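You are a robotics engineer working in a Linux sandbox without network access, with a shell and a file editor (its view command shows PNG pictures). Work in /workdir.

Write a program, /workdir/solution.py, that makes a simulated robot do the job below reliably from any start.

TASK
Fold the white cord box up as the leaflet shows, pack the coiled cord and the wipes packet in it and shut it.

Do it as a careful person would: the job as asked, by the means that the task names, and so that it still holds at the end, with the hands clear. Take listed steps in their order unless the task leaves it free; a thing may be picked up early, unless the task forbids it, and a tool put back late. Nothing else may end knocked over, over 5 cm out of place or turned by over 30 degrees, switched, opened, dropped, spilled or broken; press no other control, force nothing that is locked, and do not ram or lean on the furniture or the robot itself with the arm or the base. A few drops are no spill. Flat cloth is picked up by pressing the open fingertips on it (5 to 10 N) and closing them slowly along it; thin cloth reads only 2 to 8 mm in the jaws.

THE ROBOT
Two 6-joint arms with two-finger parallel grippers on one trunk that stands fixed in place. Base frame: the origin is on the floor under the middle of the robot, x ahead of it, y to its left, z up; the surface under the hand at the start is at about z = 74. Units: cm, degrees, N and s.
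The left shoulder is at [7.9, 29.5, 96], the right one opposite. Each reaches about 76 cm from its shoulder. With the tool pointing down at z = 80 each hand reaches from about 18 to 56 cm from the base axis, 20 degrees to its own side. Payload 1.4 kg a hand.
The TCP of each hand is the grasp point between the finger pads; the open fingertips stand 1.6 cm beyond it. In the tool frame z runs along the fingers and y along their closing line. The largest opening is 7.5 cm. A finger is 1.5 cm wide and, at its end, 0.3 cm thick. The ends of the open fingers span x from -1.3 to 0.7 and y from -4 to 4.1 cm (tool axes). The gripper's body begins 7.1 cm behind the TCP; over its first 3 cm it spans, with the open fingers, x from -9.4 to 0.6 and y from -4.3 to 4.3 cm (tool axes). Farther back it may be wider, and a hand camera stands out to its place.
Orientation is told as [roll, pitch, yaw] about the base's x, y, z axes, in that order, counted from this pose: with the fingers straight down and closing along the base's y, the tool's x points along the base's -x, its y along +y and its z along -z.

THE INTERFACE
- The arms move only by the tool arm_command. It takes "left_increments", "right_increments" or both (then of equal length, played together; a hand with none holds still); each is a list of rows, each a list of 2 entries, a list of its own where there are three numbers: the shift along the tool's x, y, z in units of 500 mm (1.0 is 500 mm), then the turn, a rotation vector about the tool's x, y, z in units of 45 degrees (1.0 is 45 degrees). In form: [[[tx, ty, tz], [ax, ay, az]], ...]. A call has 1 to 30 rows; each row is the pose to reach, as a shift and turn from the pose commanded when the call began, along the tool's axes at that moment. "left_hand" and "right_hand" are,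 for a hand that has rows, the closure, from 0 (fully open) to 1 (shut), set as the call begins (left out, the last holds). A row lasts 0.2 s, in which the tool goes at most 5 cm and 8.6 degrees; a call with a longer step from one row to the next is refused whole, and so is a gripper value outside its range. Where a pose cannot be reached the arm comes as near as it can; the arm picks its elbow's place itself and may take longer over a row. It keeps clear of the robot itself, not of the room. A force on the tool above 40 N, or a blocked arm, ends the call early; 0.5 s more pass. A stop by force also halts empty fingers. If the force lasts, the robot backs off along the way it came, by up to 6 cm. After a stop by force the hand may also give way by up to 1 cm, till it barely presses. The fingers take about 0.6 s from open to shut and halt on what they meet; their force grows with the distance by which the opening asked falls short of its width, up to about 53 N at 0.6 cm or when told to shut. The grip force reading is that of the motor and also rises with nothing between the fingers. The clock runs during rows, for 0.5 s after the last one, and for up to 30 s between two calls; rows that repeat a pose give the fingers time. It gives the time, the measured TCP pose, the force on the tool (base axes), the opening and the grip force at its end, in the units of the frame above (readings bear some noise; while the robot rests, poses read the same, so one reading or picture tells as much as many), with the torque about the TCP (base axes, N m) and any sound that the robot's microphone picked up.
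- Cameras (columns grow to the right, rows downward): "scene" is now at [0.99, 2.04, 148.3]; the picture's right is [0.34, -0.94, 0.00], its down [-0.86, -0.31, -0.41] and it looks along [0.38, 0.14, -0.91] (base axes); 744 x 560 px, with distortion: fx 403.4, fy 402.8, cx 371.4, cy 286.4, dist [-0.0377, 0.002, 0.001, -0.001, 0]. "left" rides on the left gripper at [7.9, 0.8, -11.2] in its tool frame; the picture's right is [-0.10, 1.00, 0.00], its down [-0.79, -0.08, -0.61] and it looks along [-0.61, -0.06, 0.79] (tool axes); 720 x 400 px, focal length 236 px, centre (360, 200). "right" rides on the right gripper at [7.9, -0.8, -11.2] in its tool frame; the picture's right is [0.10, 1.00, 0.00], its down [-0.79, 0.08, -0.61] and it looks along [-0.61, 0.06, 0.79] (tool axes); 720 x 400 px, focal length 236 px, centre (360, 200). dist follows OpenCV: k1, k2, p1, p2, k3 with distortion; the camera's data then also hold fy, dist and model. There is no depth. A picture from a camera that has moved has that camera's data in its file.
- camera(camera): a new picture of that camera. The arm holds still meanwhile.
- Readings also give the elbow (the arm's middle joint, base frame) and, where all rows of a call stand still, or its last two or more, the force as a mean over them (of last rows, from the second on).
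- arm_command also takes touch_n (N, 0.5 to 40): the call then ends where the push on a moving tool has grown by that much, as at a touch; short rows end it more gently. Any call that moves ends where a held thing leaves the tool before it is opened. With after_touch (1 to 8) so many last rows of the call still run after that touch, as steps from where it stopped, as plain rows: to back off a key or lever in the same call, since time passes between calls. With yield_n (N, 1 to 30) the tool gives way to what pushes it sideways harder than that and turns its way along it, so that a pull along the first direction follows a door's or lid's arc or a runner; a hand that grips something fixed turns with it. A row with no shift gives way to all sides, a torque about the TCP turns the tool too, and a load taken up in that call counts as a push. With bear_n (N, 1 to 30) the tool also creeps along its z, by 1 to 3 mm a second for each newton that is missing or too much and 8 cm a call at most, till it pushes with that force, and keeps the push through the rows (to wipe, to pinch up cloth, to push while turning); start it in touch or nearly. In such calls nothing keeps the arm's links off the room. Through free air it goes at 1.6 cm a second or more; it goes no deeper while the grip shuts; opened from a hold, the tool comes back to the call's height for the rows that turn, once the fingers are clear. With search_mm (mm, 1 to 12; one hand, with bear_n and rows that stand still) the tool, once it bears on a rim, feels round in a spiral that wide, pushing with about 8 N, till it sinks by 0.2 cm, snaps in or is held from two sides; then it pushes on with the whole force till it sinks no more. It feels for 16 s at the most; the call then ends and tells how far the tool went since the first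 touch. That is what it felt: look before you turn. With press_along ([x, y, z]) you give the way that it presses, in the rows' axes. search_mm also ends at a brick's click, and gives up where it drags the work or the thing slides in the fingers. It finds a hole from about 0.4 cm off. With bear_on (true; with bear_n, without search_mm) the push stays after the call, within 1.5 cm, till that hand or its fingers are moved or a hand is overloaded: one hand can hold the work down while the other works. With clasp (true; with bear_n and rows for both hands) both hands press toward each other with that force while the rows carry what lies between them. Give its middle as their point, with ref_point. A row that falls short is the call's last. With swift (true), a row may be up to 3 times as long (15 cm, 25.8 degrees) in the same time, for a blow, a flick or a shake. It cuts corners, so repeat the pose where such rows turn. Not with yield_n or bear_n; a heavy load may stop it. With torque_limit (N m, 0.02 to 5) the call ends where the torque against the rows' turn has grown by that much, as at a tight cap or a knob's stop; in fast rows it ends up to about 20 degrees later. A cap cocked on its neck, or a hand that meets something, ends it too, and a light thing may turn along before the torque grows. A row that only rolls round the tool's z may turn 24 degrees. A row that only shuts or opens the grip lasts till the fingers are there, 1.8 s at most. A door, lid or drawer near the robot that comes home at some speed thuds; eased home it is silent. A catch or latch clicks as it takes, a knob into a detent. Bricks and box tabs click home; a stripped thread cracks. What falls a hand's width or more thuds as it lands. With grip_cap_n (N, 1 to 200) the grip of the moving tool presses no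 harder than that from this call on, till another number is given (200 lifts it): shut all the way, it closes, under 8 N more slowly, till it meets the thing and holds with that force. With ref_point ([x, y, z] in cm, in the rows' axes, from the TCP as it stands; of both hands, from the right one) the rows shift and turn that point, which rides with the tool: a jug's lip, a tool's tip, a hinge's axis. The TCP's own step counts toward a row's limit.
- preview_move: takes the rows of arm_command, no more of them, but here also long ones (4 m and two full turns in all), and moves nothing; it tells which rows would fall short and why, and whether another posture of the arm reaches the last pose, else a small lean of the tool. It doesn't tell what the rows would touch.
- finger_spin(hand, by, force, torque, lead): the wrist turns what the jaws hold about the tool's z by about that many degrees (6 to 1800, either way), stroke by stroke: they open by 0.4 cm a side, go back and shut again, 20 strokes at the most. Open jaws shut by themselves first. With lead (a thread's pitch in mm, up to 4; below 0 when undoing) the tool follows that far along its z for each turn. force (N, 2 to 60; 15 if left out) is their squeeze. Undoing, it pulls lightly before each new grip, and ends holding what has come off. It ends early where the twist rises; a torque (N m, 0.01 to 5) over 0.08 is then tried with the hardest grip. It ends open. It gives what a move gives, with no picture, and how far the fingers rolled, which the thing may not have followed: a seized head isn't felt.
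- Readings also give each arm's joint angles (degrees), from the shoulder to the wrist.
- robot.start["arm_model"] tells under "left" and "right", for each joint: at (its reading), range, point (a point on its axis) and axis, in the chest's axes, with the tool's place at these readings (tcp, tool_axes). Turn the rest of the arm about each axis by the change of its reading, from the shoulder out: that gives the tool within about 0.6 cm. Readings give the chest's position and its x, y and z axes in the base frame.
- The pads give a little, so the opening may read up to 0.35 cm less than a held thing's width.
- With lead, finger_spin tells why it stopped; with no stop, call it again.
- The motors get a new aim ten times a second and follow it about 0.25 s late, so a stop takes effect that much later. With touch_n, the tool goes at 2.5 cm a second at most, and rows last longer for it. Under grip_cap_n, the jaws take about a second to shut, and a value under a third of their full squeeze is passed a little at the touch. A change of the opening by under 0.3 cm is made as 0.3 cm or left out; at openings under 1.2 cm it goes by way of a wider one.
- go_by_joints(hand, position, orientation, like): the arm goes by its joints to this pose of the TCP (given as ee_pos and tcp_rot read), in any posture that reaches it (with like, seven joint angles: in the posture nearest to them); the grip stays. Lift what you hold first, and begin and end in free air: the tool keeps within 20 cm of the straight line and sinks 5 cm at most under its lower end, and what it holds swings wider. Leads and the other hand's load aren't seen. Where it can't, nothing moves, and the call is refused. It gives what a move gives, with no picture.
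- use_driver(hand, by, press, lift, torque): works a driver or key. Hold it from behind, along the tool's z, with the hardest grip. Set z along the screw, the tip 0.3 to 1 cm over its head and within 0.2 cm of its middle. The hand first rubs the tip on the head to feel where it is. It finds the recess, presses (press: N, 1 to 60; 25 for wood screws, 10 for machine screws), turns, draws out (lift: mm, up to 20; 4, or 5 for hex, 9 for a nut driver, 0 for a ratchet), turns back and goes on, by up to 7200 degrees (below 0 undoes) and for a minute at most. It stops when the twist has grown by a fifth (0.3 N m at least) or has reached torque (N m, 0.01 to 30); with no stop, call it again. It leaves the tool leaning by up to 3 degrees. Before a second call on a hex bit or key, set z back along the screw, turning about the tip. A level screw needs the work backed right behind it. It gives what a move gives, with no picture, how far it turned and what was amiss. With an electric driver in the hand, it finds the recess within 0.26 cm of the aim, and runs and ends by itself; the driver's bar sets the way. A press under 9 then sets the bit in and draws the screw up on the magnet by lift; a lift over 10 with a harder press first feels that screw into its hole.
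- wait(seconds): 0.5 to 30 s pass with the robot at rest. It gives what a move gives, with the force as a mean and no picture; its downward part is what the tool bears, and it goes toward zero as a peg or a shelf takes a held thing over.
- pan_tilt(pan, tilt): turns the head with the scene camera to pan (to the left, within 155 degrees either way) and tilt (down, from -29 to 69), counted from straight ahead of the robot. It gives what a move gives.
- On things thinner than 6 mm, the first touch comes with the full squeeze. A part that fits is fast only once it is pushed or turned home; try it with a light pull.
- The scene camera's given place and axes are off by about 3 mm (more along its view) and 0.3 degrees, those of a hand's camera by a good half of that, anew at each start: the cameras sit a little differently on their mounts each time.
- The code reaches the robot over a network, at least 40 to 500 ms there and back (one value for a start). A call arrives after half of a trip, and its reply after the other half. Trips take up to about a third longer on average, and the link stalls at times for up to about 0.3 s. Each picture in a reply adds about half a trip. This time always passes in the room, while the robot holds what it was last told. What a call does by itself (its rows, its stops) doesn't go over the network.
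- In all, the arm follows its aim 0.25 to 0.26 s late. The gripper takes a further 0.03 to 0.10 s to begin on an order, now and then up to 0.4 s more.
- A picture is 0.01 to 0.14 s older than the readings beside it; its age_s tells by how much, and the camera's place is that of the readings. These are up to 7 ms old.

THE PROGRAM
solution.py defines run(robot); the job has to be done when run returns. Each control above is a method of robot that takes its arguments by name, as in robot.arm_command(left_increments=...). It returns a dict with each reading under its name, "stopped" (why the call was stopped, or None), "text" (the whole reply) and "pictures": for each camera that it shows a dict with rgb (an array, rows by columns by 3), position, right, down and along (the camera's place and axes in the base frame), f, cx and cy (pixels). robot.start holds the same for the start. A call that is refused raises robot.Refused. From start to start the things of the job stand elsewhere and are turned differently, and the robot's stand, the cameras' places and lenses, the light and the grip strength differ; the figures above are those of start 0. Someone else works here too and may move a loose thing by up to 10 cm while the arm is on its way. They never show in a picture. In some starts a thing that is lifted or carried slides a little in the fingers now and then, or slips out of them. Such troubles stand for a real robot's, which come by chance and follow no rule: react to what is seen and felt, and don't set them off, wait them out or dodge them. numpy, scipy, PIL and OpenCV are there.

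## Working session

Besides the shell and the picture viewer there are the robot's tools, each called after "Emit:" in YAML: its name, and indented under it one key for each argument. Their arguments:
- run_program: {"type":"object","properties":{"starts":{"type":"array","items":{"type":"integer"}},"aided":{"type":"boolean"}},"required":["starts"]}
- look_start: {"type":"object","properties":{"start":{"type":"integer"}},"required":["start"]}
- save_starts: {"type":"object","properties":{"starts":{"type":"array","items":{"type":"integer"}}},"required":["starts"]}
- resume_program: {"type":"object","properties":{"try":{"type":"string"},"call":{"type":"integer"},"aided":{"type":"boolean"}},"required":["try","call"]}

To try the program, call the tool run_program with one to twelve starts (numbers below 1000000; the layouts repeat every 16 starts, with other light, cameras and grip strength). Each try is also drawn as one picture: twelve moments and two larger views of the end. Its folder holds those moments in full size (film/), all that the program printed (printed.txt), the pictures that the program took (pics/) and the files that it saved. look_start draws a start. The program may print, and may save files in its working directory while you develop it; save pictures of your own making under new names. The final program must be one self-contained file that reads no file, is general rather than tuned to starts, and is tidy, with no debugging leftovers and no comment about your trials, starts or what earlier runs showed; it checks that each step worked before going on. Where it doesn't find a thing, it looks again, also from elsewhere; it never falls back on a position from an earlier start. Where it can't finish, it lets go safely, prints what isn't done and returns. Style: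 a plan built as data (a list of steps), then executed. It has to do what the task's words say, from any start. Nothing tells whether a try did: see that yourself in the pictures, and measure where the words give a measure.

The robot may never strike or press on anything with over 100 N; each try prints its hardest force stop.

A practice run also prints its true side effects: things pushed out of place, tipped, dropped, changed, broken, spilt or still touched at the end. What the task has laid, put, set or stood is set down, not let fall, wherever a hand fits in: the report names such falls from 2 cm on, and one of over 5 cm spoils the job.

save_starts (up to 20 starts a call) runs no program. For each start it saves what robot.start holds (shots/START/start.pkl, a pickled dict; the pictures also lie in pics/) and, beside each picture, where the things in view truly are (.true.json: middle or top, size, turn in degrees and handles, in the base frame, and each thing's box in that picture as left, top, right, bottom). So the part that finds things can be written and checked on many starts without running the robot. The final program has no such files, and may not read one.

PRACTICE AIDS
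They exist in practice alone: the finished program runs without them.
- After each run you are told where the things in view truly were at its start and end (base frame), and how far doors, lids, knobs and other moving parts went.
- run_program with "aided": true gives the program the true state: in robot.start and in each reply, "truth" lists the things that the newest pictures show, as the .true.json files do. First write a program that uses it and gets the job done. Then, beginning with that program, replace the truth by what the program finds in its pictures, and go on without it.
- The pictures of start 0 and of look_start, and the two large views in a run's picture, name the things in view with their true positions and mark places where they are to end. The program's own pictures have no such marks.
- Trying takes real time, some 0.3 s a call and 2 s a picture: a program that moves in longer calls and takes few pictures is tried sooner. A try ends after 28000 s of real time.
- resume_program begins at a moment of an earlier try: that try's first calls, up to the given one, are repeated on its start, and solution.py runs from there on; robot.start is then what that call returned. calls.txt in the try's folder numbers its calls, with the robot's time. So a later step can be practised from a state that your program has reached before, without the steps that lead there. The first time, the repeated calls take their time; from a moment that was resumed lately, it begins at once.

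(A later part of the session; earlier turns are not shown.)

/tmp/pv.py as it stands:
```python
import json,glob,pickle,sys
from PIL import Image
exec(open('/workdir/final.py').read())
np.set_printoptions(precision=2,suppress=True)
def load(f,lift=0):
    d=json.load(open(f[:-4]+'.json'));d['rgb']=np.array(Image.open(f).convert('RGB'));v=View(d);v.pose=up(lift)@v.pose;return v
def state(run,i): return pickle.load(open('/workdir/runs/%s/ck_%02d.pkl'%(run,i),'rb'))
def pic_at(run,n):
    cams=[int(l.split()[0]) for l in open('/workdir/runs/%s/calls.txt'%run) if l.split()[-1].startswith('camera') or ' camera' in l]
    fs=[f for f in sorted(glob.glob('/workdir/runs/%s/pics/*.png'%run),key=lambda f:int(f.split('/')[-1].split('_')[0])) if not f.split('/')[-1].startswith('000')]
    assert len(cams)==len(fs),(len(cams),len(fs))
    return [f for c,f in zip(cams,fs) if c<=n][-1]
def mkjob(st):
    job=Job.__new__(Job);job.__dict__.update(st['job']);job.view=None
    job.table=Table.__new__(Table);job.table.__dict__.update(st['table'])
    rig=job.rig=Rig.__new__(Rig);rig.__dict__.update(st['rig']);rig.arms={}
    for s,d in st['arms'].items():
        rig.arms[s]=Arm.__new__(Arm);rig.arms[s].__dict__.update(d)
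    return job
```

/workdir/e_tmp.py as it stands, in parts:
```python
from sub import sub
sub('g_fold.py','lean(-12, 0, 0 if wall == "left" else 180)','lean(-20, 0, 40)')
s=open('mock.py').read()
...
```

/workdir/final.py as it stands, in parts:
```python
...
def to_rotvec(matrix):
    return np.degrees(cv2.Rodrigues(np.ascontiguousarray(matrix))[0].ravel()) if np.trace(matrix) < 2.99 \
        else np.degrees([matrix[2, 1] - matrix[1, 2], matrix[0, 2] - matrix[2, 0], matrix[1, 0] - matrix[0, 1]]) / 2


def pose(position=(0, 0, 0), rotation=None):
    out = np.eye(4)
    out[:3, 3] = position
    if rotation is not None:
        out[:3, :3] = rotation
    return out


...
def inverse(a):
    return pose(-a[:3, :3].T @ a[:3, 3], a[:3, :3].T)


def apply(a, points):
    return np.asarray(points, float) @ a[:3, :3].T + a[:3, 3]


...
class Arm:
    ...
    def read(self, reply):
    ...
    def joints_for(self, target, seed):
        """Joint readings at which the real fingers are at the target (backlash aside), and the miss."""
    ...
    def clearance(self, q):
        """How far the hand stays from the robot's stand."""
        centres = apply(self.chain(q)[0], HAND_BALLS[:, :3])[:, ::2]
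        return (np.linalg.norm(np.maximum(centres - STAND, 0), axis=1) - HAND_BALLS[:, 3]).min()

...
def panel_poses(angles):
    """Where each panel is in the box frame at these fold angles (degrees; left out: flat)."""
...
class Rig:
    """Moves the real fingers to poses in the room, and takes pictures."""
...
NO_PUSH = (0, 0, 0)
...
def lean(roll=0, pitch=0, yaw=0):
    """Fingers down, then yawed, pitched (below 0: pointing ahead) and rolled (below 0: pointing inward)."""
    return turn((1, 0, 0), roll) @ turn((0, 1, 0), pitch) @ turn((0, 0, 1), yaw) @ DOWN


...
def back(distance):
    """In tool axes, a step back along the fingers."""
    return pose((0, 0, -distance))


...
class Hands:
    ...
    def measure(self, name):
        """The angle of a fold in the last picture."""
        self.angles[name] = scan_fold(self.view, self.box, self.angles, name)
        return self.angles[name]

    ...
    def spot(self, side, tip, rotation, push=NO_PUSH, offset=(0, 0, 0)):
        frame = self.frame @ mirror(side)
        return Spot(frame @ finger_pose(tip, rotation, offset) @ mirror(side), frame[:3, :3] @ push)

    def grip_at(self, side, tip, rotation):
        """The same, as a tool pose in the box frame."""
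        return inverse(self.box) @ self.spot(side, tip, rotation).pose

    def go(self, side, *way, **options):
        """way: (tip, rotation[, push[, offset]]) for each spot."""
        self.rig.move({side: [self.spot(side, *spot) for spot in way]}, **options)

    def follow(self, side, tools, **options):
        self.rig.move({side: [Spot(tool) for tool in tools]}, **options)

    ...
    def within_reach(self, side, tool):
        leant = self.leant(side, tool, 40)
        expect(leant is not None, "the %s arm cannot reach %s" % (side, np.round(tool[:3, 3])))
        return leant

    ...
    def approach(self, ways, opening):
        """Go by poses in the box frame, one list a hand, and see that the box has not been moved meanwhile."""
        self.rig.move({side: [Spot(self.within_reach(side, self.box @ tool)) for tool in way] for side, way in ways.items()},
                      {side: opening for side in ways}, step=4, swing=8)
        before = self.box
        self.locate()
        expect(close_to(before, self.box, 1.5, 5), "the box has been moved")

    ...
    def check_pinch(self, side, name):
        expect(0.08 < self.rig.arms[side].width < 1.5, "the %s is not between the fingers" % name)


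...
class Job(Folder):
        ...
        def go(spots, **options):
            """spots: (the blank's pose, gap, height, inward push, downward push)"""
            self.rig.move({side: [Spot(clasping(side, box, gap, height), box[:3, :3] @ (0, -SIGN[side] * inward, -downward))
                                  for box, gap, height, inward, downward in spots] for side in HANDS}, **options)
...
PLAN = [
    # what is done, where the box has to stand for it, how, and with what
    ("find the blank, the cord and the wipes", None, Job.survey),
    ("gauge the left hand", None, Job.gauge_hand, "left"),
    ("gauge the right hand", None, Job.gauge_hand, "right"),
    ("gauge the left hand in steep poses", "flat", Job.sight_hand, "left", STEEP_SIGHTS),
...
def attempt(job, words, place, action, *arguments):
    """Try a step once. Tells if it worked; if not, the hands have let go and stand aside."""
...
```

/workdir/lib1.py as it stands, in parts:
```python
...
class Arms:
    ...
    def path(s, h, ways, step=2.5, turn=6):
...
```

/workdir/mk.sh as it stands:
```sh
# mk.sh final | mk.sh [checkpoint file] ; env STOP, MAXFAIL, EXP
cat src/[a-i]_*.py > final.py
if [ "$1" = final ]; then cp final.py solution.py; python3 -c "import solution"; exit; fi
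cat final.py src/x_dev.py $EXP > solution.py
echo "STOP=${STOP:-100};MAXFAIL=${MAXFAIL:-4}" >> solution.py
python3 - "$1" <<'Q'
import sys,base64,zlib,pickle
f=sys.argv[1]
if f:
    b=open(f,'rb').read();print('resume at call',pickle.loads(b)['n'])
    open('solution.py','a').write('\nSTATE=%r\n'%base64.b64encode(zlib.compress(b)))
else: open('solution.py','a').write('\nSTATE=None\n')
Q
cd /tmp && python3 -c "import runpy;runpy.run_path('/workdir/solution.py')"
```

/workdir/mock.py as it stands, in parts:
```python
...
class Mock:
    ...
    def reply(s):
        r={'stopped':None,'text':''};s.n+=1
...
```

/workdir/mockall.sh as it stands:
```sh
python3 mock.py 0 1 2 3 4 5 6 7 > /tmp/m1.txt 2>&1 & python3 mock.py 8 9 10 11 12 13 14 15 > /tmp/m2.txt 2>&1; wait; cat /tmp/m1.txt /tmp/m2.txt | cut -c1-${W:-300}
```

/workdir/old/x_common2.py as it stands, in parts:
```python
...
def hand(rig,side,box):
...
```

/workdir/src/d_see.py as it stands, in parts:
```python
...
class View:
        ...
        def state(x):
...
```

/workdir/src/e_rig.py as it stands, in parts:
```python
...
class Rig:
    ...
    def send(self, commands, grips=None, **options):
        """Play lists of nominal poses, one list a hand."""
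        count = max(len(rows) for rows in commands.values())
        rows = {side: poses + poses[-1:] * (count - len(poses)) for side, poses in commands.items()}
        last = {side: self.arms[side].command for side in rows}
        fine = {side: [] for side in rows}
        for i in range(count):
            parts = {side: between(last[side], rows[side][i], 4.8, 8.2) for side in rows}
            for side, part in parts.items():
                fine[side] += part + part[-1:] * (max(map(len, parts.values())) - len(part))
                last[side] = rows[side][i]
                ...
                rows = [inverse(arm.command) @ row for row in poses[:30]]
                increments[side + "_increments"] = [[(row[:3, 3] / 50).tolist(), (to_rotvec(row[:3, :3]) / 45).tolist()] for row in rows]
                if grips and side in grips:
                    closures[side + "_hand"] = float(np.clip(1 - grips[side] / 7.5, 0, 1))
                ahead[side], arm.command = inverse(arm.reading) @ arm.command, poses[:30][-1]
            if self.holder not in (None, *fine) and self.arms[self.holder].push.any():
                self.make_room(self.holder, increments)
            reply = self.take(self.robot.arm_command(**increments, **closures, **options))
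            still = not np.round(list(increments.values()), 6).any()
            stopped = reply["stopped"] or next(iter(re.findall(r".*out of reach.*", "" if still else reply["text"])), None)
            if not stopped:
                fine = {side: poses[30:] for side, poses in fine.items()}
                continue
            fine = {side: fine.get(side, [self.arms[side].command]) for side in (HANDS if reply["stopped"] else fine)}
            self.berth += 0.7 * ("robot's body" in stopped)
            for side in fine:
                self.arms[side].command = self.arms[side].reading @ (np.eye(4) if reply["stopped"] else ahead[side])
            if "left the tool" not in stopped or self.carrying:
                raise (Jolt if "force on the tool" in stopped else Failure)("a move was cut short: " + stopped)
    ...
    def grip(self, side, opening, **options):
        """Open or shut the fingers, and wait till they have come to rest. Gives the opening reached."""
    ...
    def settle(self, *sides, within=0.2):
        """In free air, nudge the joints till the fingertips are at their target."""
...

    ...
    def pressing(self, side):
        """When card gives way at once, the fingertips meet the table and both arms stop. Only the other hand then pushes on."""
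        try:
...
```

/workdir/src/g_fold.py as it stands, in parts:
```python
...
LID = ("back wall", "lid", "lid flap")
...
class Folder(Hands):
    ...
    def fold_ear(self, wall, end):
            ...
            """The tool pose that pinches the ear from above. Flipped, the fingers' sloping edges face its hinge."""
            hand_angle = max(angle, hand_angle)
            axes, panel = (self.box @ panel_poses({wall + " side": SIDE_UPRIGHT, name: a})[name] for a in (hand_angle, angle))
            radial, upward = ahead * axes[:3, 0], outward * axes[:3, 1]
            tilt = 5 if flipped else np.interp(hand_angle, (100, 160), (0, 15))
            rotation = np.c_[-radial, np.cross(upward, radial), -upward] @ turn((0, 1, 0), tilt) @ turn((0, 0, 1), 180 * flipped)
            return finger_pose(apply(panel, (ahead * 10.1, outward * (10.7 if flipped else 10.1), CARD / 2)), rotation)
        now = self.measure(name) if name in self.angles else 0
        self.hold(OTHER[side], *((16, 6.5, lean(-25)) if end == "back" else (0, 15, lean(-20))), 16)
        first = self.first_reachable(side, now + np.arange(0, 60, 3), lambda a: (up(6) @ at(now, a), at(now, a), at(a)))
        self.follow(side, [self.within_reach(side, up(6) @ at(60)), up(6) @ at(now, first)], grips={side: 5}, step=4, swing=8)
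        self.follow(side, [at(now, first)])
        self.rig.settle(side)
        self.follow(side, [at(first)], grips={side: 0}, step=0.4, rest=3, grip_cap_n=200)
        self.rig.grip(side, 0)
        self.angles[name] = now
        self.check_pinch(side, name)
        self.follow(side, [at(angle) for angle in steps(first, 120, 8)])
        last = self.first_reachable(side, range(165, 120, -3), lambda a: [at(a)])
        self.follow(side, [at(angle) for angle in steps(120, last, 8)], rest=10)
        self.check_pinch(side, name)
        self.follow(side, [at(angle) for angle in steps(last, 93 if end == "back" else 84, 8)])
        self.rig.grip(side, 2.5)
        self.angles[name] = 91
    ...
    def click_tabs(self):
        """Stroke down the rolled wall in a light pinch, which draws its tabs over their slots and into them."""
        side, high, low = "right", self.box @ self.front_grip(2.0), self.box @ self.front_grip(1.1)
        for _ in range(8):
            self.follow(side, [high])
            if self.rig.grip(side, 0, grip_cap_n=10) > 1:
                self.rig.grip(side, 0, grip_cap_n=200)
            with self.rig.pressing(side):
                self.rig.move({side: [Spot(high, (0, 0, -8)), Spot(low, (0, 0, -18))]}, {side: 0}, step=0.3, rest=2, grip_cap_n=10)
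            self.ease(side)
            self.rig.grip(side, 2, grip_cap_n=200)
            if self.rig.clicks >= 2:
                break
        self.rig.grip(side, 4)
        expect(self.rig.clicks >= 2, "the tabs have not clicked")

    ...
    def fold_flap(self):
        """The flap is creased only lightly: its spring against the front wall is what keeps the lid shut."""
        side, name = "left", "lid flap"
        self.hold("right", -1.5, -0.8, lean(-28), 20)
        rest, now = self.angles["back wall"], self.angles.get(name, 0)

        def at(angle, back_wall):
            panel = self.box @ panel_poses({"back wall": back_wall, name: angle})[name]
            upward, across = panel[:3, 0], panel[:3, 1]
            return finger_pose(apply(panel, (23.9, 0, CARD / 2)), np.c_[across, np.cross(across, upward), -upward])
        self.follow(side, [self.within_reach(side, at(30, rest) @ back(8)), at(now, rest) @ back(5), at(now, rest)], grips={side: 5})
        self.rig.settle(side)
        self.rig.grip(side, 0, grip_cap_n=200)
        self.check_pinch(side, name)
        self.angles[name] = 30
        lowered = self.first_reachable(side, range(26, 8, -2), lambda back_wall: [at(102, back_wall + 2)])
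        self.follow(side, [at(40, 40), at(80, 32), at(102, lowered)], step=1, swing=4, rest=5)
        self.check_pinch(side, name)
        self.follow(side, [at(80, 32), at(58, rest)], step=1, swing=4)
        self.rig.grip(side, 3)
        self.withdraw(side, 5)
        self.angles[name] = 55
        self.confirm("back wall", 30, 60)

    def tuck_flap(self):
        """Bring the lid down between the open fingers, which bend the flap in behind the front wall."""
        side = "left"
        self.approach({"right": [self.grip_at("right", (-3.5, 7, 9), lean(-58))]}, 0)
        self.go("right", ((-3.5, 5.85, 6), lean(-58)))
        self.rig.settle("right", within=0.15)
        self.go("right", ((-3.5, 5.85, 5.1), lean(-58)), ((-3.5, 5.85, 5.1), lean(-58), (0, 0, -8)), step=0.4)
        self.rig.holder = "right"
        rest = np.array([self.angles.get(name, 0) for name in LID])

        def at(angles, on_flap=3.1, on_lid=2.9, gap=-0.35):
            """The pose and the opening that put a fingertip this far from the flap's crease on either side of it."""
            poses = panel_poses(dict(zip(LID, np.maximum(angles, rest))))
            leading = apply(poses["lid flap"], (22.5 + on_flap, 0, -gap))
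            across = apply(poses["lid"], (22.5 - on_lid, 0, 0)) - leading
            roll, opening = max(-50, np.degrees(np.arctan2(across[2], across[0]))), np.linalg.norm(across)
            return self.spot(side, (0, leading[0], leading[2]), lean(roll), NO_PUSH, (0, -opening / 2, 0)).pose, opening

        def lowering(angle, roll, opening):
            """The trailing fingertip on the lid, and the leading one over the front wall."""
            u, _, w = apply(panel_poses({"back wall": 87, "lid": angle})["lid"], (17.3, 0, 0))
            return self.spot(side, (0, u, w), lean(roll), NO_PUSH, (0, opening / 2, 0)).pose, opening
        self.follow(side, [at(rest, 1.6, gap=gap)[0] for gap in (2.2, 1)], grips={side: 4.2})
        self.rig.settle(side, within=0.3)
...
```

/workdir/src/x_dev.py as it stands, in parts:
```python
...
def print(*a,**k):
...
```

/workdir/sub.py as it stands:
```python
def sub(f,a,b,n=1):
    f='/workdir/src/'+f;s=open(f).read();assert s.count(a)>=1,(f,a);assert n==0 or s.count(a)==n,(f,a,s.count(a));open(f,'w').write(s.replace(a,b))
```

```bash
cd /workdir && awk '/==== step 13 /{n++} n==1' runs/088_start55/log.txt | sed '/==== end 13/q' | tail -22 | sed 's/left_ft_force.*left_joint angles/ J/; s/right_ee_pos.*SENT/ SENT/' | cut -c1-420 | sed 's/|.*//'; grep -c SHORT runs/08[68]*/log.txt | grep -v ':0'
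```

```text
553 LOC 43.9 -8.7 y97.3 Ls89 Rs89 Lf90 Rf90 Lb90 Rb90 F89 T82 I97 B47 D1 
555 fold_wing:1311  l(10.4 19.7 14.3) e(0.0 0.4 -0.1) p(0 0 0) w6.47 
557 fold_wing:1313  l(10.1 17.3 12.3) e(-0.3 -0.0 0.1) p(0 0 0) w6.47 
559 fold_wing:1313  l(10.1 15.9 10.7) e(-0.3 -0.0 -0.0) p(0 0 0) w6.47 
561 fold_wing:1313  l(10.1 14.6 9.4) e(-0.3 -0.0 0.1) p(0 0 0) w6.47 
563 fold_wing:1314  l(10.7 14.7 9.2) e(0.3 0.1 -0.1) p(0 0 0) w6.47 
565 fold_wing:1314  l(10.5 14.6 9.0) e(0.1 0.0 -0.3) p(0 0 0) w6.47 
567 fold_wing:1315  l(10.3 14.6 9.0) e(-0.1 0.0 -0.2) p(0 0 0) w0.20 
569 fold_wing:1316  l(10.3 14.6 9.1) e(-0.1 0.0 -0.2) p(0 0 0) w0.20 
571 fold_wing:1319  l(7.1 9.3 12.1) e(0.4 -0.1 -0.2) p(0 0 0) w0.23 
573 fold_wing:1319  l(6.9 9.4 12.1) e(0.2 -0.1 -0.1) p(0 0 0) w0.23 
575 fold_wing:1321  l(5.8 11.4 11.6) e(0.1 1.0 -0.2) p(0 0 0) w0.26 
578 fold_wing:1324  l(7.8 14.1 10.0) e(-0.1 1.3 -0.9) p(0 0 0) w0.20 
   SHORT 580 time: 887.2 / left_ee_pos: [49.8, 6.7, 84.79] / left_tcp_rot: [-1.6, -37.3, -80.4] /  J: [21.2, 42.4, 0.0, 79.4, 38.4, 57.7, -53.9] / left_elbow: [24.5, 22.8, 115.5] / left hand out of reach, approached as far as the arm can: row 1 (row 1: the arm can't take that pose from this posture; short by 0.0 cm and 4.0 degrees) /  SENT {'left': array([ 21.3,  43.4,  78.2,  35.7,  54.7, -52.6]), 'right': array([17
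580 fold_wing:1325  l(7.8 14.2 10.0) e(-0.2 1.4 -0.9) p(0 0 0) w3.00 
582 fold_wing:1326>withdraw>retreat:991  l(8.6 17.8 17.0) e(0.6 -0.3 0.1) p(0 0 0) w3.00 
584 aside:1016>rise>retreat:991  l(8.6 17.7 19.3) e(0.7 -0.4 0.3) p(0 0 0) w3.00 
585 rise:996>retreat>ease:984  r(-1.7 -1.1 0.4) e(-0.2 -0.3 0.1) p(0 0 0) w0.00 
586 aside:1016>rise>retreat:991  r(-1.4 -1.0 7.9) e(0.1 -0.2 -0.1) p(0 0 0) w0.00 
587 fold_wing:1328>confirm>aside:1018  l(-8.1 43.8 26.3) e(0.2 -1.2 2.0) p(0 0 0) w3.00 r(-17.4 24.5 24.6) e(-0.3 0.1 0.2) p(0 0 0) w0.00 
588 LOC 43.7 -8.4 y97.6 Ls89 Rs89 Lf90 Rf90 Lb90 Rb90 F89 T82 I97 B46 D-3 Rw88 
==== end 13 True Ls89 Lf90 F89 T82 I97 P-3 
runs/086_start48/log.txt:1
runs/086_start50/log.txt:6
runs/086_start52/log.txt:3
runs/088_start55/log.txt:5
runs/088_start61/log.txt:5
```

```bash
cd /workdir && cat > /tmp/e_short.py <<'E'
def exp(job, first):
    rig=job.rig; arm=rig.arms['left']; seen={}
    _s=Rig.send
    def send(self,commands,grips=None,**o):
        if JIGGLE and grips and all(np.allclose(p,self.arms[s].command) for s in commands for p in commands[s]):
            commands={s:[p@pose((0,0,-0.02*((i+1)%2))) for i,p in enumerate(v+v[-1:])] for s,v in commands.items()}
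        before=arm.reading
        _s(self,commands,grips,**o)
        if 'left' in commands:
            d=inverse(arm.command)@arm.reading
            print(self.robot.n,'read-cmd',d[:3,3].round(2),to_rotvec(d[:3,:3]).round(1),'dq',(arm.q-arm.sent).round(1),'w',arm.width)
    Rig.send=send
    attempt(job,*PLAN[13])
JIGGLE=0
E
EXP=/tmp/e_short.py bash mk.sh runs/088_start55/ck_13.pkl
```

```text
resume at call 547
```

Emit:
resume_program:
  try: "088_start55"
  call: 547
  aided: true

```text
start 55: the program ran to its end; ended at 899 s after 43 calls; force stops 0; side effects: none; picture: runs/089_start55/film.png
truly, at the start (base frame, cm): white cord box middle [37.6, 4.3, 74.1], turned -90.0 degrees; coiled cord middle [31.8, 30.9, 74.8], turned -27.0 degrees; white cord box inside top [37.8, 4.3, 74.3], turned -90.0 degrees; wipes packet middle [41.3, -20.2, 74.8], turned -118.0 degrees; blue patch cord middle [33.9, -45.4, 74.2]; white cord box left side middle [37.6, 15.0, 74.1], turned to -0.0 degrees (shut 90.0, open 0.0); white cord box left front ear middle [28.7, 15.0, 74.1], turned to -0.0 degrees (shut 90.0, open 0.0); white cord box left back ear middle [46.1, 15.0, 74.1], turned to 0.0 degrees (shut 90.0, open 0.0); blue plug middle [47.5, -47.8, 74.5], turned -90.0 degrees; teal plug middle [47.9, -52.4, 74.5], turned -90.0 degrees; orange patch cord middle [34.3, -36.0, 74.2]; blue plug middle [47.5, -43.0, 74.5], turned -90.0 degrees; white cord box front wall middle [29.0, 4.2, 74.1], turned to -0.0 degrees (shut 90.0, open 0.0); white cord box wall top middle [26.3, 4.2, 74.1], turned to -0.0 degrees (shut 90.0, open 0.0); orange plug middle [47.9, -38.4, 74.5], turned -90.0 degrees; white cord box back wall middle [46.2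, 4.3, 74.1], turned to -0.0 degrees (shut 90.0, open 0.0)
truly, at the end (base frame, cm): white cord box middle [43.7, -9.0, 74.1], turned 7.0 degrees; coiled cord middle [47.0, 41.2, 74.8], turned -106.0 degrees; white cord box inside top [43.6, -8.8, 74.3], turned 7.0 degrees; wipes packet middle [55.1, -23.0, 74.8], turned 172.0 degrees; orange patch cord middle [34.3, -36.0, 74.2]; blue patch cord middle [33.9, -45.4, 74.2]; white cord box lid flap middle [41.2, 10.2, 86.6], turned to -4.3 degrees (shut 90.0, open 0.0); orange plug middle [47.9, -33.6, 74.5], turned -90.0 degrees; orange plug middle [47.9, -38.4, 74.5], turned -90.0 degrees; blue plug middle [47.5, -43.0, 74.5], turned -90.0 degrees; white cord box left front ear middle [39.0, -15.6, 76.6], turned to 89.6 degrees (shut 90.0, open 0.0); white cord box wall top middle [44.4, -14.9, 78.9], turned to 82.2 degrees (shut 90.0, open 0.0); blue plug middle [47.5, -47.8, 74.5], turned -90.0 degrees; white cord box front wall middle [44.5, -15.2, 76.5], turned to 89.4 degrees (shut 90.0, open 0.0); white cord box inner wall middle [44.4, -14.5, 76.6], turned to 96.9 degrees (shut 90.0, open 0.0); white cord box left side middle [35.3, -10.1, 76.5], turned to 88.8 degrees (shut 90.0, open 0.0)
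truly, parts that move: white cord box left side turns from 90 (shut) to 0 (open) degrees: -0 at the start, -0.2 to 138.1 on the way, 88.8 at the end; white cord box left front ear turns from 90 (shut) to 0 (open) degrees: -0 at the start, -7.4 to 163.1 on the way, 89.6 at the end; white cord box left back ear turns from 90 (shut) to 0 (open) degrees: 0 at the start, -7.3 to 162.8 on the way, 90.6 at the end; white cord box front wall turns from 90 (shut) to 0 (open) degrees: -0 at the start, -0 to 92.9 on the way, 89.4 at the end; white cord box wall top turns from 90 (shut) to 0 (open) degrees: -0 at the start, -0 to 98.3 on the way, 82.2 at the end; white cord box back wall turns from 90 (shut) to 0 (open) degrees: -0 at the start, -11.8 to 90.5 on the way, 45.1 at the end; white cord box right front ear turns from 90 (shut) to 0 (open) degrees: -0 at the start, -9.9 to 159.9 on the way, 89.6 at the end; white cord box right side turns from 90 (shut) to 0 (open) degrees: -0 at the start, -0 to 139.2 on the way, 88.8 at the end
555 read-cmd [-0.04 -0.52 -0.9 ] [-0.6 -1.   3.2] dq [ 0.2 -1.4 -0.6  0.8  0.9 -2.4] w 6.47
557 read-cmd [ 0.01 -0.85 -1.19] [ 0.9 -0.3  1.1] dq [-0.2 -1.3 -0.9  1.4 -0.8 -1. ] w 6.47
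559 read-cmd [ 0.24 -1.05 -0.76] [0.7 0.  1.4] dq [ 0.4 -1.2 -0.7  1.1 -0.6 -0.8] w 6.47
561 read-cmd [-0.06 -0.79 -1.25] [ 0.8 -0.4  1.2] dq [-0.3 -1.5 -0.6  1.3 -0.7 -1.1] w 6.47
563 read-cmd [ 0.79 -0.27 -0.42] [0.2 1.1 0.5] dq [ 0.2 -1.2  1.1  1.  -0.6 -1. ] w 6.47
565 read-cmd [0.14 1.69 1.04] [-1.2  0.6 -0.7] dq [-0.4  1.4  1.1 -1.   0.7 -0.6] w 6.47
567 read-cmd [ 0.56 -0.04 -0.65] [ 0.2  1.  -0.1] dq [-0.3 -1.1  0.9  1.2 -0.7 -0.8] w 6.47
569 read-cmd [ 0.31 -0.2  -0.66] [ 0.4  0.4 -0.2] dq [-0.3 -1.2  0.8  0.6 -0.6 -0.3] w 0.2
571 read-cmd [ 0.3  -0.2  -0.65] [ 0.4  0.4 -0.2] dq [-0.3 -1.1  0.7  0.6 -0.6 -0.3] w 0.2
575 read-cmd [ 0.43 -0.19  0.81] [ 1.2 -1.7 -2.4] dq [-1.   1.6 -1.3  0.5 -2.2  1.3] w 0.23
577 read-cmd [ 0.53 -1.31  0.49] [ 1.2 -2.2 -8.2] dq [-1.7  1.3 -1.5  2.1 -2.3  6.4] w 0.23
580 read-cmd [ 1.25 -0.76 -0.64] [0.3 3.6 0.2] dq [ 0.  -1.2  1.3  2.5  2.7 -1.7] w 0.2
582 read-cmd [ 1.28 -0.76 -0.68] [ 0.1  3.6 -0.6] dq [-0.1 -1.2  1.4  2.4  2.8 -1. ] w 3.0
584 read-cmd [0.62 0.33 1.2 ] [ 0.2  4.6 -1.9] dq [ 1.6  3.6 -4.5  2.6  4.4  2. ] w 3.0
586 read-cmd [0.57 0.27 1.26] [ 0.6  4.6 -1.5] dq [ 1.7  3.9 -5.   3.2  4.2  1.5] w 3.0
589 read-cmd [-0.74 -1.26 -1.4 ] [-2.1  1.   1.7] dq [ 4.3  2.5 -5.6  4.   2.1  2.6] w 3.0
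calls 590 Ls89 Lf90 F89 T82 I97 P-4 | 43.7 -9.0 74.1 y97.5 t0 C(47.0 41.2 74.8 y-106 t0) W(55.1 -23.0 74.8 y172 t0) None
```

```bash
cd /workdir && grep -c SHORT runs/089_start55/log.txt; grep SHORT runs/089_start55/log.txt | grep -o "SHORT [0-9]*\|out of reach[^/]*"; sed -i 's/^JIGGLE=0/JIGGLE=1/' /tmp/e_short.py && EXP=/tmp/e_short.py bash mk.sh runs/088_start55/ck_13.pkl
```

```text
1
SHORT 582
out of reach, approached as far as the arm can: row 1 (row 1: the arm can't take that pose from this posture; short by 0.0 cm and 4.0 degrees) 
resume at call 547
```

Emit:
resume_program:
  try: "088_start55"
  call: 547
  aided: true

```text
start 55: the program ran to its end; ended at 902 s after 47 calls; force stops 0; side effects: none; picture: runs/090_start55/film.png
truly, at the start (base frame, cm): white cord box middle [37.6, 4.3, 74.1], turned -90.0 degrees; coiled cord middle [31.8, 30.9, 74.8], turned -27.0 degrees; white cord box inside top [37.8, 4.3, 74.3], turned -90.0 degrees; wipes packet middle [41.3, -20.2, 74.8], turned -118.0 degrees; blue patch cord middle [33.9, -45.4, 74.2]; white cord box left side middle [37.6, 15.0, 74.1], turned to -0.0 degrees (shut 90.0, open 0.0); white cord box left front ear middle [28.7, 15.0, 74.1], turned to -0.0 degrees (shut 90.0, open 0.0); white cord box left back ear middle [46.1, 15.0, 74.1], turned to 0.0 degrees (shut 90.0, open 0.0); blue plug middle [47.5, -47.8, 74.5], turned -90.0 degrees; teal plug middle [47.9, -52.4, 74.5], turned -90.0 degrees; orange patch cord middle [34.3, -36.0, 74.2]; blue plug middle [47.5, -43.0, 74.5], turned -90.0 degrees; white cord box front wall middle [29.0, 4.2, 74.1], turned to -0.0 degrees (shut 90.0, open 0.0); white cord box wall top middle [26.3, 4.2, 74.1],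 turned to -0.0 degrees (shut 90.0, open 0.0); orange plug middle [47.9, -38.4, 74.5], turned -90.0 degrees; white cord box back wall middle [46.2, 4.3, 74.1], turned to -0.0 degrees (shut 90.0, open 0.0)
truly, at the end (base frame, cm): white cord box middle [43.7, -9.0, 74.1], turned 7.0 degrees; coiled cord middle [47.0, 41.2, 74.8], turned -106.0 degrees; white cord box inside top [43.6, -8.8, 74.3], turned 7.0 degrees; wipes packet middle [55.1, -23.0, 74.8], turned 172.0 degrees; orange patch cord middle [34.3, -36.0, 74.2]; blue patch cord middle [33.9, -45.4, 74.2]; white cord box lid flap middle [41.1, 10.4, 86.5], turned to -4.4 degrees (shut 90.0, open 0.0); orange plug middle [47.9, -38.4, 74.5], turned -90.0 degrees; orange plug middle [47.9, -33.6, 74.5], turned -90.0 degrees; blue plug middle [47.5, -43.0, 74.5], turned -90.0 degrees; blue plug middle [47.5, -47.8, 74.5], turned -90.0 degrees; white cord box wall top middle [44.4, -14.9, 78.9], turned to 82.2 degrees (shut 90.0, open 0.0); white cord box front wall middle [44.5, -15.2, 76.5], turned to 89.4 degrees (shut 90.0, open 0.0); white cord box inner wall middle [44.4, -14.5, 76.6], turned to 96.9 degrees (shut 90.0, open 0.0); teal plug middle [47.9, -52.4, 74.5], turned -90.0 degrees; white cord box left side middle [35.3, -10.1, 76.5], turned to 88.8 degrees (shut 90.0, open 0.0)
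truly, parts that move: white cord box left side turns from 90 (shut) to 0 (open) degrees: -0 at the start, -0 to 88.8 on the way, 88.8 at the end; white cord box left front ear turns from 90 (shut) to 0 (open) degrees: -0 at the start, -0 to -0 on the way, -0 at the end; white cord box left back ear turns from 90 (shut) to 0 (open) degrees: 0 at the start, 0 to 90.7 on the way, 90.6 at the end; white cord box front wall turns from 90 (shut) to 0 (open) degrees: -0 at the start, -0 to 89.4 on the way, 89.4 at the end; white cord box wall top turns from 90 (shut) to 0 (open) degrees: -0 at the start, -0 to 82.2 on the way, 82.2 at the end; white cord box back wall turns from 90 (shut) to 0 (open) degrees: -0 at the start, -0 to 63 on the way, 44.6 at the end; white cord box lid flap turns from 90 (shut) to 0 (open) degrees: 1.5 at the start, -15.6 to 1.5 on the way, -4.4 at the end; white cord box inner wall turns from 90 (shut) to 0 (open) degrees: 96.9 at the start, 96.9 to 96.9 on the way, 96.9 at the end
555 read-cmd [-0.01 -0.47 -0.81] [-0.5 -0.7  3.2] dq [ 0.2 -1.1 -0.8  1.   0.7 -2.6] w 6.47
557 read-cmd [ 0.01 -0.83 -1.24] [ 1.1 -0.3  1.2] dq [-0.3 -1.5 -0.5  1.2 -0.9 -1. ] w 6.47
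559 read-cmd [ 0.57 -0.6  -0.46] [0.5 0.7 0.8] dq [ 0.3 -1.1  0.4  0.9 -0.7 -0.8] w 6.47
561 read-cmd [-0.17  1.15  0.85] [-0.8 -0.  -1.3] dq [-0.3  1.2  0.6 -1.4  0.7  0.7] w 6.47
563 read-cmd [0.55 1.34 1.29] [-1.3  1.1 -1.5] dq [ 0.2  1.   1.8 -1.3  0.8  0.5] w 6.47
565 read-cmd [ 0.01  0.48 -0.37] [-0.7 -0.8  0.4] dq [-0.4 -1.2  1.7 -0.9  0.8 -0.6] w 6.47
567 read-cmd [-0.07 -0.77 -1.03] [ 0.9 -0.3  1. ] dq [-0.2 -1.2 -0.6  1.  -0.7 -0.8] w 6.47
569 read-cmd [ 0.13 -0.45 -0.92] [0.6 0.2 0.6] dq [-0.3 -1.1 -0.3  1.3 -0.7 -0.9] w 6.47
571 read-cmd [0.75 0.56 0.84] [-0.3  1.9 -0.4] dq [ 0.3  1.3 -0.3  0.9 -0.5 -0.6] w 6.47
573 read-cmd [0.51 0.46 0.86] [-0.   1.4 -0.3] dq [ 0.3  1.2 -0.2  0.1 -0.5 -0.2] w 0.2
575 read-cmd [0.51 0.45 0.86] [-0.   1.4 -0.3] dq [ 0.3  1.2 -0.2  0.1 -0.5 -0.2] w 0.2
579 read-cmd [ 0.41 -0.21  0.91] [ 1.3 -1.9 -2.3] dq [-1.   1.7 -1.2  0.4 -2.4  1.1] w 0.23
581 read-cmd [ 0.44 -1.29  0.59] [ 1.4 -2.4 -7.8] dq [-1.6  1.5 -1.7  2.2 -2.4  6.1] w 0.23
584 read-cmd [ 1.22 -0.77 -0.62] [0.3 3.7 0.1] dq [ 0.1 -1.1  1.2  2.7  2.8 -1.6] w 0.2
586 read-cmd [ 0.37 -0.42 -0.51] [0.2 1.2 0.1] dq [-0.1 -1.   0.7  1.2  0.8 -0.8] w 3.0
588 read-cmd [ 1.06 -0.1   1.3 ] [ 0.   1.  -1.3] dq [ 0.4  0.9  1.8 -2.6  1.   1.4] w 3.0
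590 read-cmd [ 1.12 -0.12  1.26] [ 0.3  1.2 -1.1] dq [ 0.3  0.9  1.8 -2.1  1.   0.9] w 3.0
593 read-cmd [-0.59 -0.16  0.48] [ 1.3 -0.4  2. ] dq [-0.   0.9 -0.1 -1.1 -1.3 -2.1] w 3.0
calls 594 Ls89 F89 T82 I97 P-4 | 43.7 -9.0 74.1 y97.5 t0 C(47.0 41.2 74.8 y-106 t0) W(55.1 -23.0 74.8 y172 t0) None
```

```bash
cd /workdir && cat > /tmp/ed.py <<'E'
import sys; sys.path.insert(0,'/workdir')
from sub import sub
sub('e_rig.py','''        """Play lists of nominal poses, one list a hand."""
''','''        """Play lists of nominal poses, one list a hand. Rows that all stand still would lose the aim of a loaded wrist."""
        if all(np.allclose(poses, self.arms[side].command, atol=0.015) for side, poses in commands.items()):
            commands = {side: [poses[0] @ pose((0, 0, -0.03))] + poses for side, poses in commands.items()}
''')
sub('e_rig.py','''            still = not np.round(list(increments.values()), 6).any()
            stopped = reply["stopped"] or next(iter(re.findall(r".*out of reach.*", "" if still else reply["text"])), None)
''','''            stopped = reply["stopped"] or next(iter(re.findall(r".*out of reach.*", reply["text"])), None)
''')
# flap
sub('g_fold.py','''        rest, now = self.angles["back wall"], self.angles.get(name, 0)

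        def at(angle, back_wall):
            panel = self.box @ panel_poses({"back wall": back_wall, name: angle})[name]
''','''        rest, now = self.angles["back wall"], self.measure(name) if name in self.angles else 0

        def at(angle, back_wall, lid=0):
            panel = self.box @ panel_poses({"back wall": back_wall, "lid": lid, name: angle})[name]
''')
sub('g_fold.py','''        self.follow(side, [self.within_reach(side, at(30, rest) @ back(8)), at(now, rest) @ back(5), at(now, rest)], grips={side: 5})
        self.rig.settle(side)
        self.rig.grip(side, 0, grip_cap_n=200)
        self.check_pinch(side, name)
''','''        lid = self.angles.get("lid", 0)
        self.follow(side, [self.within_reach(side, at(30, rest, lid) @ back(8)), at(now, rest, lid) @ back(5), at(now, rest, lid)], grips={side: 6})
        self.rig.settle(side)
        self.rig.grip(side, 0, grip_cap_n=200)
        self.angles[name] = now
        self.check_pinch(side, name)
''')
sub('g_fold.py','''        self.follow(side, [at(first)], grips={side: 0}, step=0.4, rest=3, grip_cap_n=200)
        self.rig.grip(side, 0)
''','''        with self.rig.pressing(side):
            self.follow(side, [at(first)], grips={side: 0}, step=0.4, rest=3, grip_cap_n=200)
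        self.rig.grip(side, 0)
''')
sub('g_fold.py','''*((16, 6.5, lean(-25)) if end == "back" else (0, 15, lean(-20))), 16)''','''*((16, 6.5, lean(-25), 16) if end == "back" else (0, 15, lean(-20), 12)))''')
E
python3 /tmp/ed.py && sed -n '/^def scan_fold/,/^def /p' src/d_see.py && sed -n '/^def track_box/,/^def search/p' src/d_see.py && cat > /tmp/t.py <<'E'
exec(open('/tmp/pv.py').read())
for run in ['088_start%d'%i for i in (55,57,59,60,61,62,63,64,65,66,67)]:
    job=mkjob(state(run,19));self=job;side='left'
    rest = np.array([self.angles.get(name, 0) for name in LID])
    def at(pitch,angles, on_flap=3.1, on_lid=2.9, gap=-0.35):
        poses = panel_poses(dict(zip(LID, np.maximum(angles, rest))))
        leading = apply(poses["lid flap"], (22.5 + on_flap, 0, -gap))
        across = apply(poses["lid"], (22.5 - on_lid, 0, 0)) - leading
        roll, opening = max(-50, np.degrees(np.arctan2(across[2], across[0]))), np.linalg.norm(across)
        return self.spot(side, (0, leading[0], leading[2]), lean(roll,pitch), NO_PUSH, (0, -opening / 2, 0)).pose, roll
    S=((rest,1.6),((88, 7, 58), 1.6), ((90, 16, 62), 1.7), ((90, 18, 70),), ((90, 20, 86),), ((90, 26, 100),), ((90, 36, 104),),
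                      ((90, 48, 106), 3.1, 3.2), ((89, 56, 110), 3.1, 3.5), ((88, 64, 112), 3.1, 4.1),
                      ((87, 70, 112), 3.1, 4.7), ((87, 76, 110), 3.1, 5.4), ((87, 80, 104), 2.1, 5.6))
    arm=job.rig.arms['left']
    if run.endswith('55'): print([round(at(0,*s)[1]) for s in S])
    print(run,job.box[:2,3],'q4',[[round(max(arm.joints_for(at(p,*s)[0],arm.aim)[0][3] for s in S),1), round(min(arm.clearance(arm.joints_for(at(p,*s)[0],arm.aim)[0]) for s in S),1)] for p in (0,-4,-8)], arm.error[:6].round(1))
E
bash mk.sh >/dev/null; python3 /tmp/t.py | sed 's/np.float64//g'
```

```text
def scan_fold(view, box, angles, name):
    """The angle of one fold that fits the picture best."""
    family = [name]
    for other, panel in PANELS.items():
        if panel[0] in family:
            family.append(other)

    def score(angle):
        tried = {**angles, name: angle}
        outline = Outline(box, tried, view.pose[:3, 3], family)
        if not len(outline.ridge):
            return 0
        borne, belied = support(view, view.project(outline.points(box, tried)), outline.ridge)
        return borne - belied
    tried = np.arange(-12, 103, 2)
    return float(tried[np.argmax(np.convolve([score(angle) for angle in tried], (1, 2, 1), "same"))])


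def camera_lift(view, blank):
def track_box(view, box, angles, locked=()):
    """Refine the box's pose and the angles of its loose folds: (score, pose, angles), or None if the picture belies them."""
    names = [name for name in angles if name not in locked]
    spread = np.array([1.0, 1.0, 4.0] + [4.0] * len(names))
    for reaches in ((12, 6, 3), (3, 2)):
        outline = Outline(box, angles, view.pose[:3, 3])

        def state(x):
            return box @ flat_pose(*x[:3]), {**angles, **{name: angles[name] + change for name, change in zip(names, x[3:])}}
        x, covariance = fit_edges(view, lambda x: view.project(outline.points(*state(x))), outline.ridge, spread, reaches)
        box, angles = state(x)
    borne, belied = support(view, view.project(outline.points(box, angles)), outline.ridge)
    sure = (np.sqrt(np.diag(covariance)[:3]) < (0.1, 0.1, 0.6)).all()
    return (borne - 2 * belied, box, angles) if sure and borne > max(35, 6 * belied, 0.4 * len(outline.ridge)) else None


def best_of(tracks):
    return max(filter(None, tracks), key=lambda track: track[0], default=None)


def scan_fold(view, box, angles, name):
    """The angle of one fold that fits the picture best."""
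    family = [name]
    for other, panel in PANELS.items():
        if panel[0] in family:
            family.append(other)

    def score(angle):
        tried = {**angles, name: angle}
        outline = Outline(box, tried, view.pose[:3, 3], family)
        if not len(outline.ridge):
            return 0
        borne, belied = support(view, view.project(outline.points(box, tried)), outline.ridge)
        return borne - belied
    tried = np.arange(-12, 103, 2)
    return float(tried[np.argmax(np.convolve([score(angle) for angle in tried], (1, 2, 1), "same"))])


def camera_lift(view, blank):
    """How much higher the camera is than it is said to be, going by the known size of the flat blank."""
    outline = Outline(blank, {}, view.pose[:3, 3])
    return fit_edges(view, lambda x: view.project(outline.points(blank @ flat_pose(*x[:3]), {}), up(x[3]) @ view.pose),
                     outline.ridge, np.array([1, 1, 3, 0.6]), (3, 2, 2))[0][3]


def search_box(view, angles, near, yaws, locked=()):
[-50, -50, -48, -32, -22, -8, 4, 13, 18, 19, 18, 19, 11]
088_start55 [33.92  3.41] q4 [[(85.5), (10.9)], [(81.1), (9.8)], [(76.3), (8.7)]] [-0.9  0.1  0.9 -1.9 -2.8  0. ]
088_start57 [33.79  3.68] q4 [[(80.4), (10.6)], [(75.9), (9.4)], [(71.6), (8.3)]] [-0.1 -0.8  0.3  0.7 -0.4  0.6]
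088_start59 [33.86  3.5 ] q4 [[(80.3), (10.4)], [(75.8), (9.3)], [(71.6), (8.2)]] [-0.5 -0.4  0.7  0.7 -1.1  1.5]
088_start60 [33.63  3.67] q4 [[(81.2), (11.0)], [(76.5), (10.0)], [(72.0), (9.0)]] [ 0.5  0.4  0.1 -0.1  1.6  1.6]
088_start61 [33.83  3.73] q4 [[(77.7), (10.1)], [(73.3), (9.0)], [(69.1), (8.0)]] [-0.5 -0.6  0.8  1.4 -2.   1.2]
088_start62 [33.9   3.98] q4 [[(74.1), (10.1)], [(69.9), (9.0)], [(65.9), (7.9)]] [-0.  -0.8  1.1  3.5  2.7  1.9]
088_start63 [33.8   3.81] q4 [[(84.8), (11.7)], [(79.7), (10.5)], [(75.0), (9.3)]] [ 0.2 -0.   0.1 -1.8  1.5 -0.8]
088_start64 [33.96  3.39] q4 [[(83.4), (11.5)], [(78.4), (10.4)], [(73.7), (9.3)]] [-0.1  0.5  0.7 -1.   1.2 -1.3]
088_start65 [33.78  3.53] q4 [[(80.3), (10.4)], [(75.8), (9.3)], [(71.5), (8.1)]] [-0.2 -0.4  0.8  0.7  0.6  0.4]
088_start66 [33.86  3.68] q4 [[(76.5), (9.3)], [(72.5), (8.2)], [(68.6), (7.2)]] [-0.9 -0.3  1.9  2.  -3.1  1.2]
088_start67 [34.25  3.61] q4 [[(80.4), (10.1)], [(75.9), (9.0)], [(71.7), (7.9)]] [-0.9 -0.4  1.1 -0.  -2.1 -2.8]
```

```bash
cd /workdir && cat > /tmp/ed.py <<'E'
import sys; sys.path.insert(0,'/workdir')
from sub import sub
sub('g_fold.py','''        self.approach({"right": [self.grip_at("right", (-3.5, 7, 9), lean(-58))]}, 0)
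        self.go("right", ((-3.5, 5.85, 6), lean(-58)))
        self.rig.settle("right", within=0.15)
        self.go("right", ((-3.5, 5.85, 5.1), lean(-58)), ((-3.5, 5.85, 5.1), lean(-58), (0, 0, -8)), step=0.4)
''','''        self.approach({"right": [self.grip_at("right", (-3.5, 7, 9), low)]}, 0)
        self.go("right", ((-3.5, 5.85, 6), low))
        self.rig.settle("right", within=0.15)
        self.go("right", ((-3.5, 5.85, 5.1), low), ((-3.5, 5.85, 5.1), low, (0, 0, -8)), step=0.4)
''')
sub('g_fold.py','''which bend the flap in behind the front wall."""
        side = "left"
''','''which bend the flap in behind the front wall."""
        side, low, pitch = "left", lean(-64), -5
''')
sub('g_fold.py','(0, leading[0], leading[2]), lean(roll), NO_PUSH','(0, leading[0], leading[2]), lean(roll, pitch), NO_PUSH')
sub('g_fold.py','''            return self.spot(side, (0, u, w), lean(roll), NO_PUSH, (0, opening / 2, 0)).pose, opening
        self.follow(side, [at(rest''','''            return self.spot(side, (0, u, w), lean(roll, pitch), NO_PUSH, (0, opening / 2, 0)).pose, opening
        self.follow(side, [at(rest''')
E
python3 /tmp/ed.py && bash mk.sh && bash mockall.sh 2>&1 | tail -18
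```

```text
0 429 3454 7s c->[46 45] w->[ 53 -22] carry->[33  0] 0 c->[37  4] w->[29  4] {3: 0.6} Y {3: 52, 15: 42, 16: 42, 19: 42}
1 428 3399 4s c->[47 42] w->[ 53 -27] carry->[33  0] 0 c->[37  4] w->[29  4] {} Y {15: 41, 19: 42}
2 428 3402 4s c->[47 42] w->[ 53 -22] carry->[33  0] -0 c->[37  4] w->[29  4] {} Y {15: 42, 19: 42}
3 428 3372 4s c->[47 42] w->[ 53 -22] carry->[33  0] 0 c->[37  4] w->[29  4] {} Y {15: 42, 19: 42}
4 428 3391 4s c->[47 42] w->[ 53 -22] carry->[33  0] -0 c->[37  4] w->[29  4] {} Y {15: 42, 19: 42}
5 428 3380 4s c->[47 42] w->[ 53 -20] carry->[33  3] 0 c->[37  4] w->[29  4] {} Y {15: 42, 19: 42}
6 429 3417 4s c->[47 42] w->[ 55 -25] carry->[36  0] 0 c->[41  6] w->[33  5] {} Y {15: 42, 19: 42}
7 428 3381 4s c->[47 42] w->[ 53 -22] carry->[33  0] 0 c->[37  4] w->[29  4] {} Y {15: 42, 19: 42}
8 428 3402 4s c->[47 42] w->[ 53 -21] carry->[33  2] -0 c->[37  4] w->[29  4] {} Y {15: 41, 19: 42}
9 428 3413 4s c->[47 42] w->[ 53 -20] carry->[33  3] -0 c->[37  4] w->[29  4] {3: 0.7} Y {15: 41, 19: 42}
10 428 3390 4s c->[47 42] w->[ 53 -28] carry->[33  0] -0 c->[37  4] w->[29  4] {} Y {15: 41, 19: 42}
11 428 3383 4s c->[47 42] w->[ 53 -22] carry->[33  0] 0 c->[37  4] w->[29  4] {} Y {0: 41, 15: 41, 19: 42}
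12 428 3381 4s c->[47 42] w->[ 53 -22] carry->[33  0] -0 c->[37  4] w->[29  4] {} Y {15: 41, 19: 42}
13 420 3273 4s c->[47 42] w->[ 53 -22] c->[37  4] w->[29  4] {} Y {0: 45, 15: 41, 19: 42}
14 428 3381 4s c->[47 42] w->[ 53 -22] carry->[33  0] -0 c->[37  4] w->[29  4] {} Y {15: 41, 19: 42}
15 428 3380 4s c->[47 42] w->[ 53 -22] carry->[33  0] -0 c->[37  4] w->[29  4] {} Y {15: 42, 19: 42}
```

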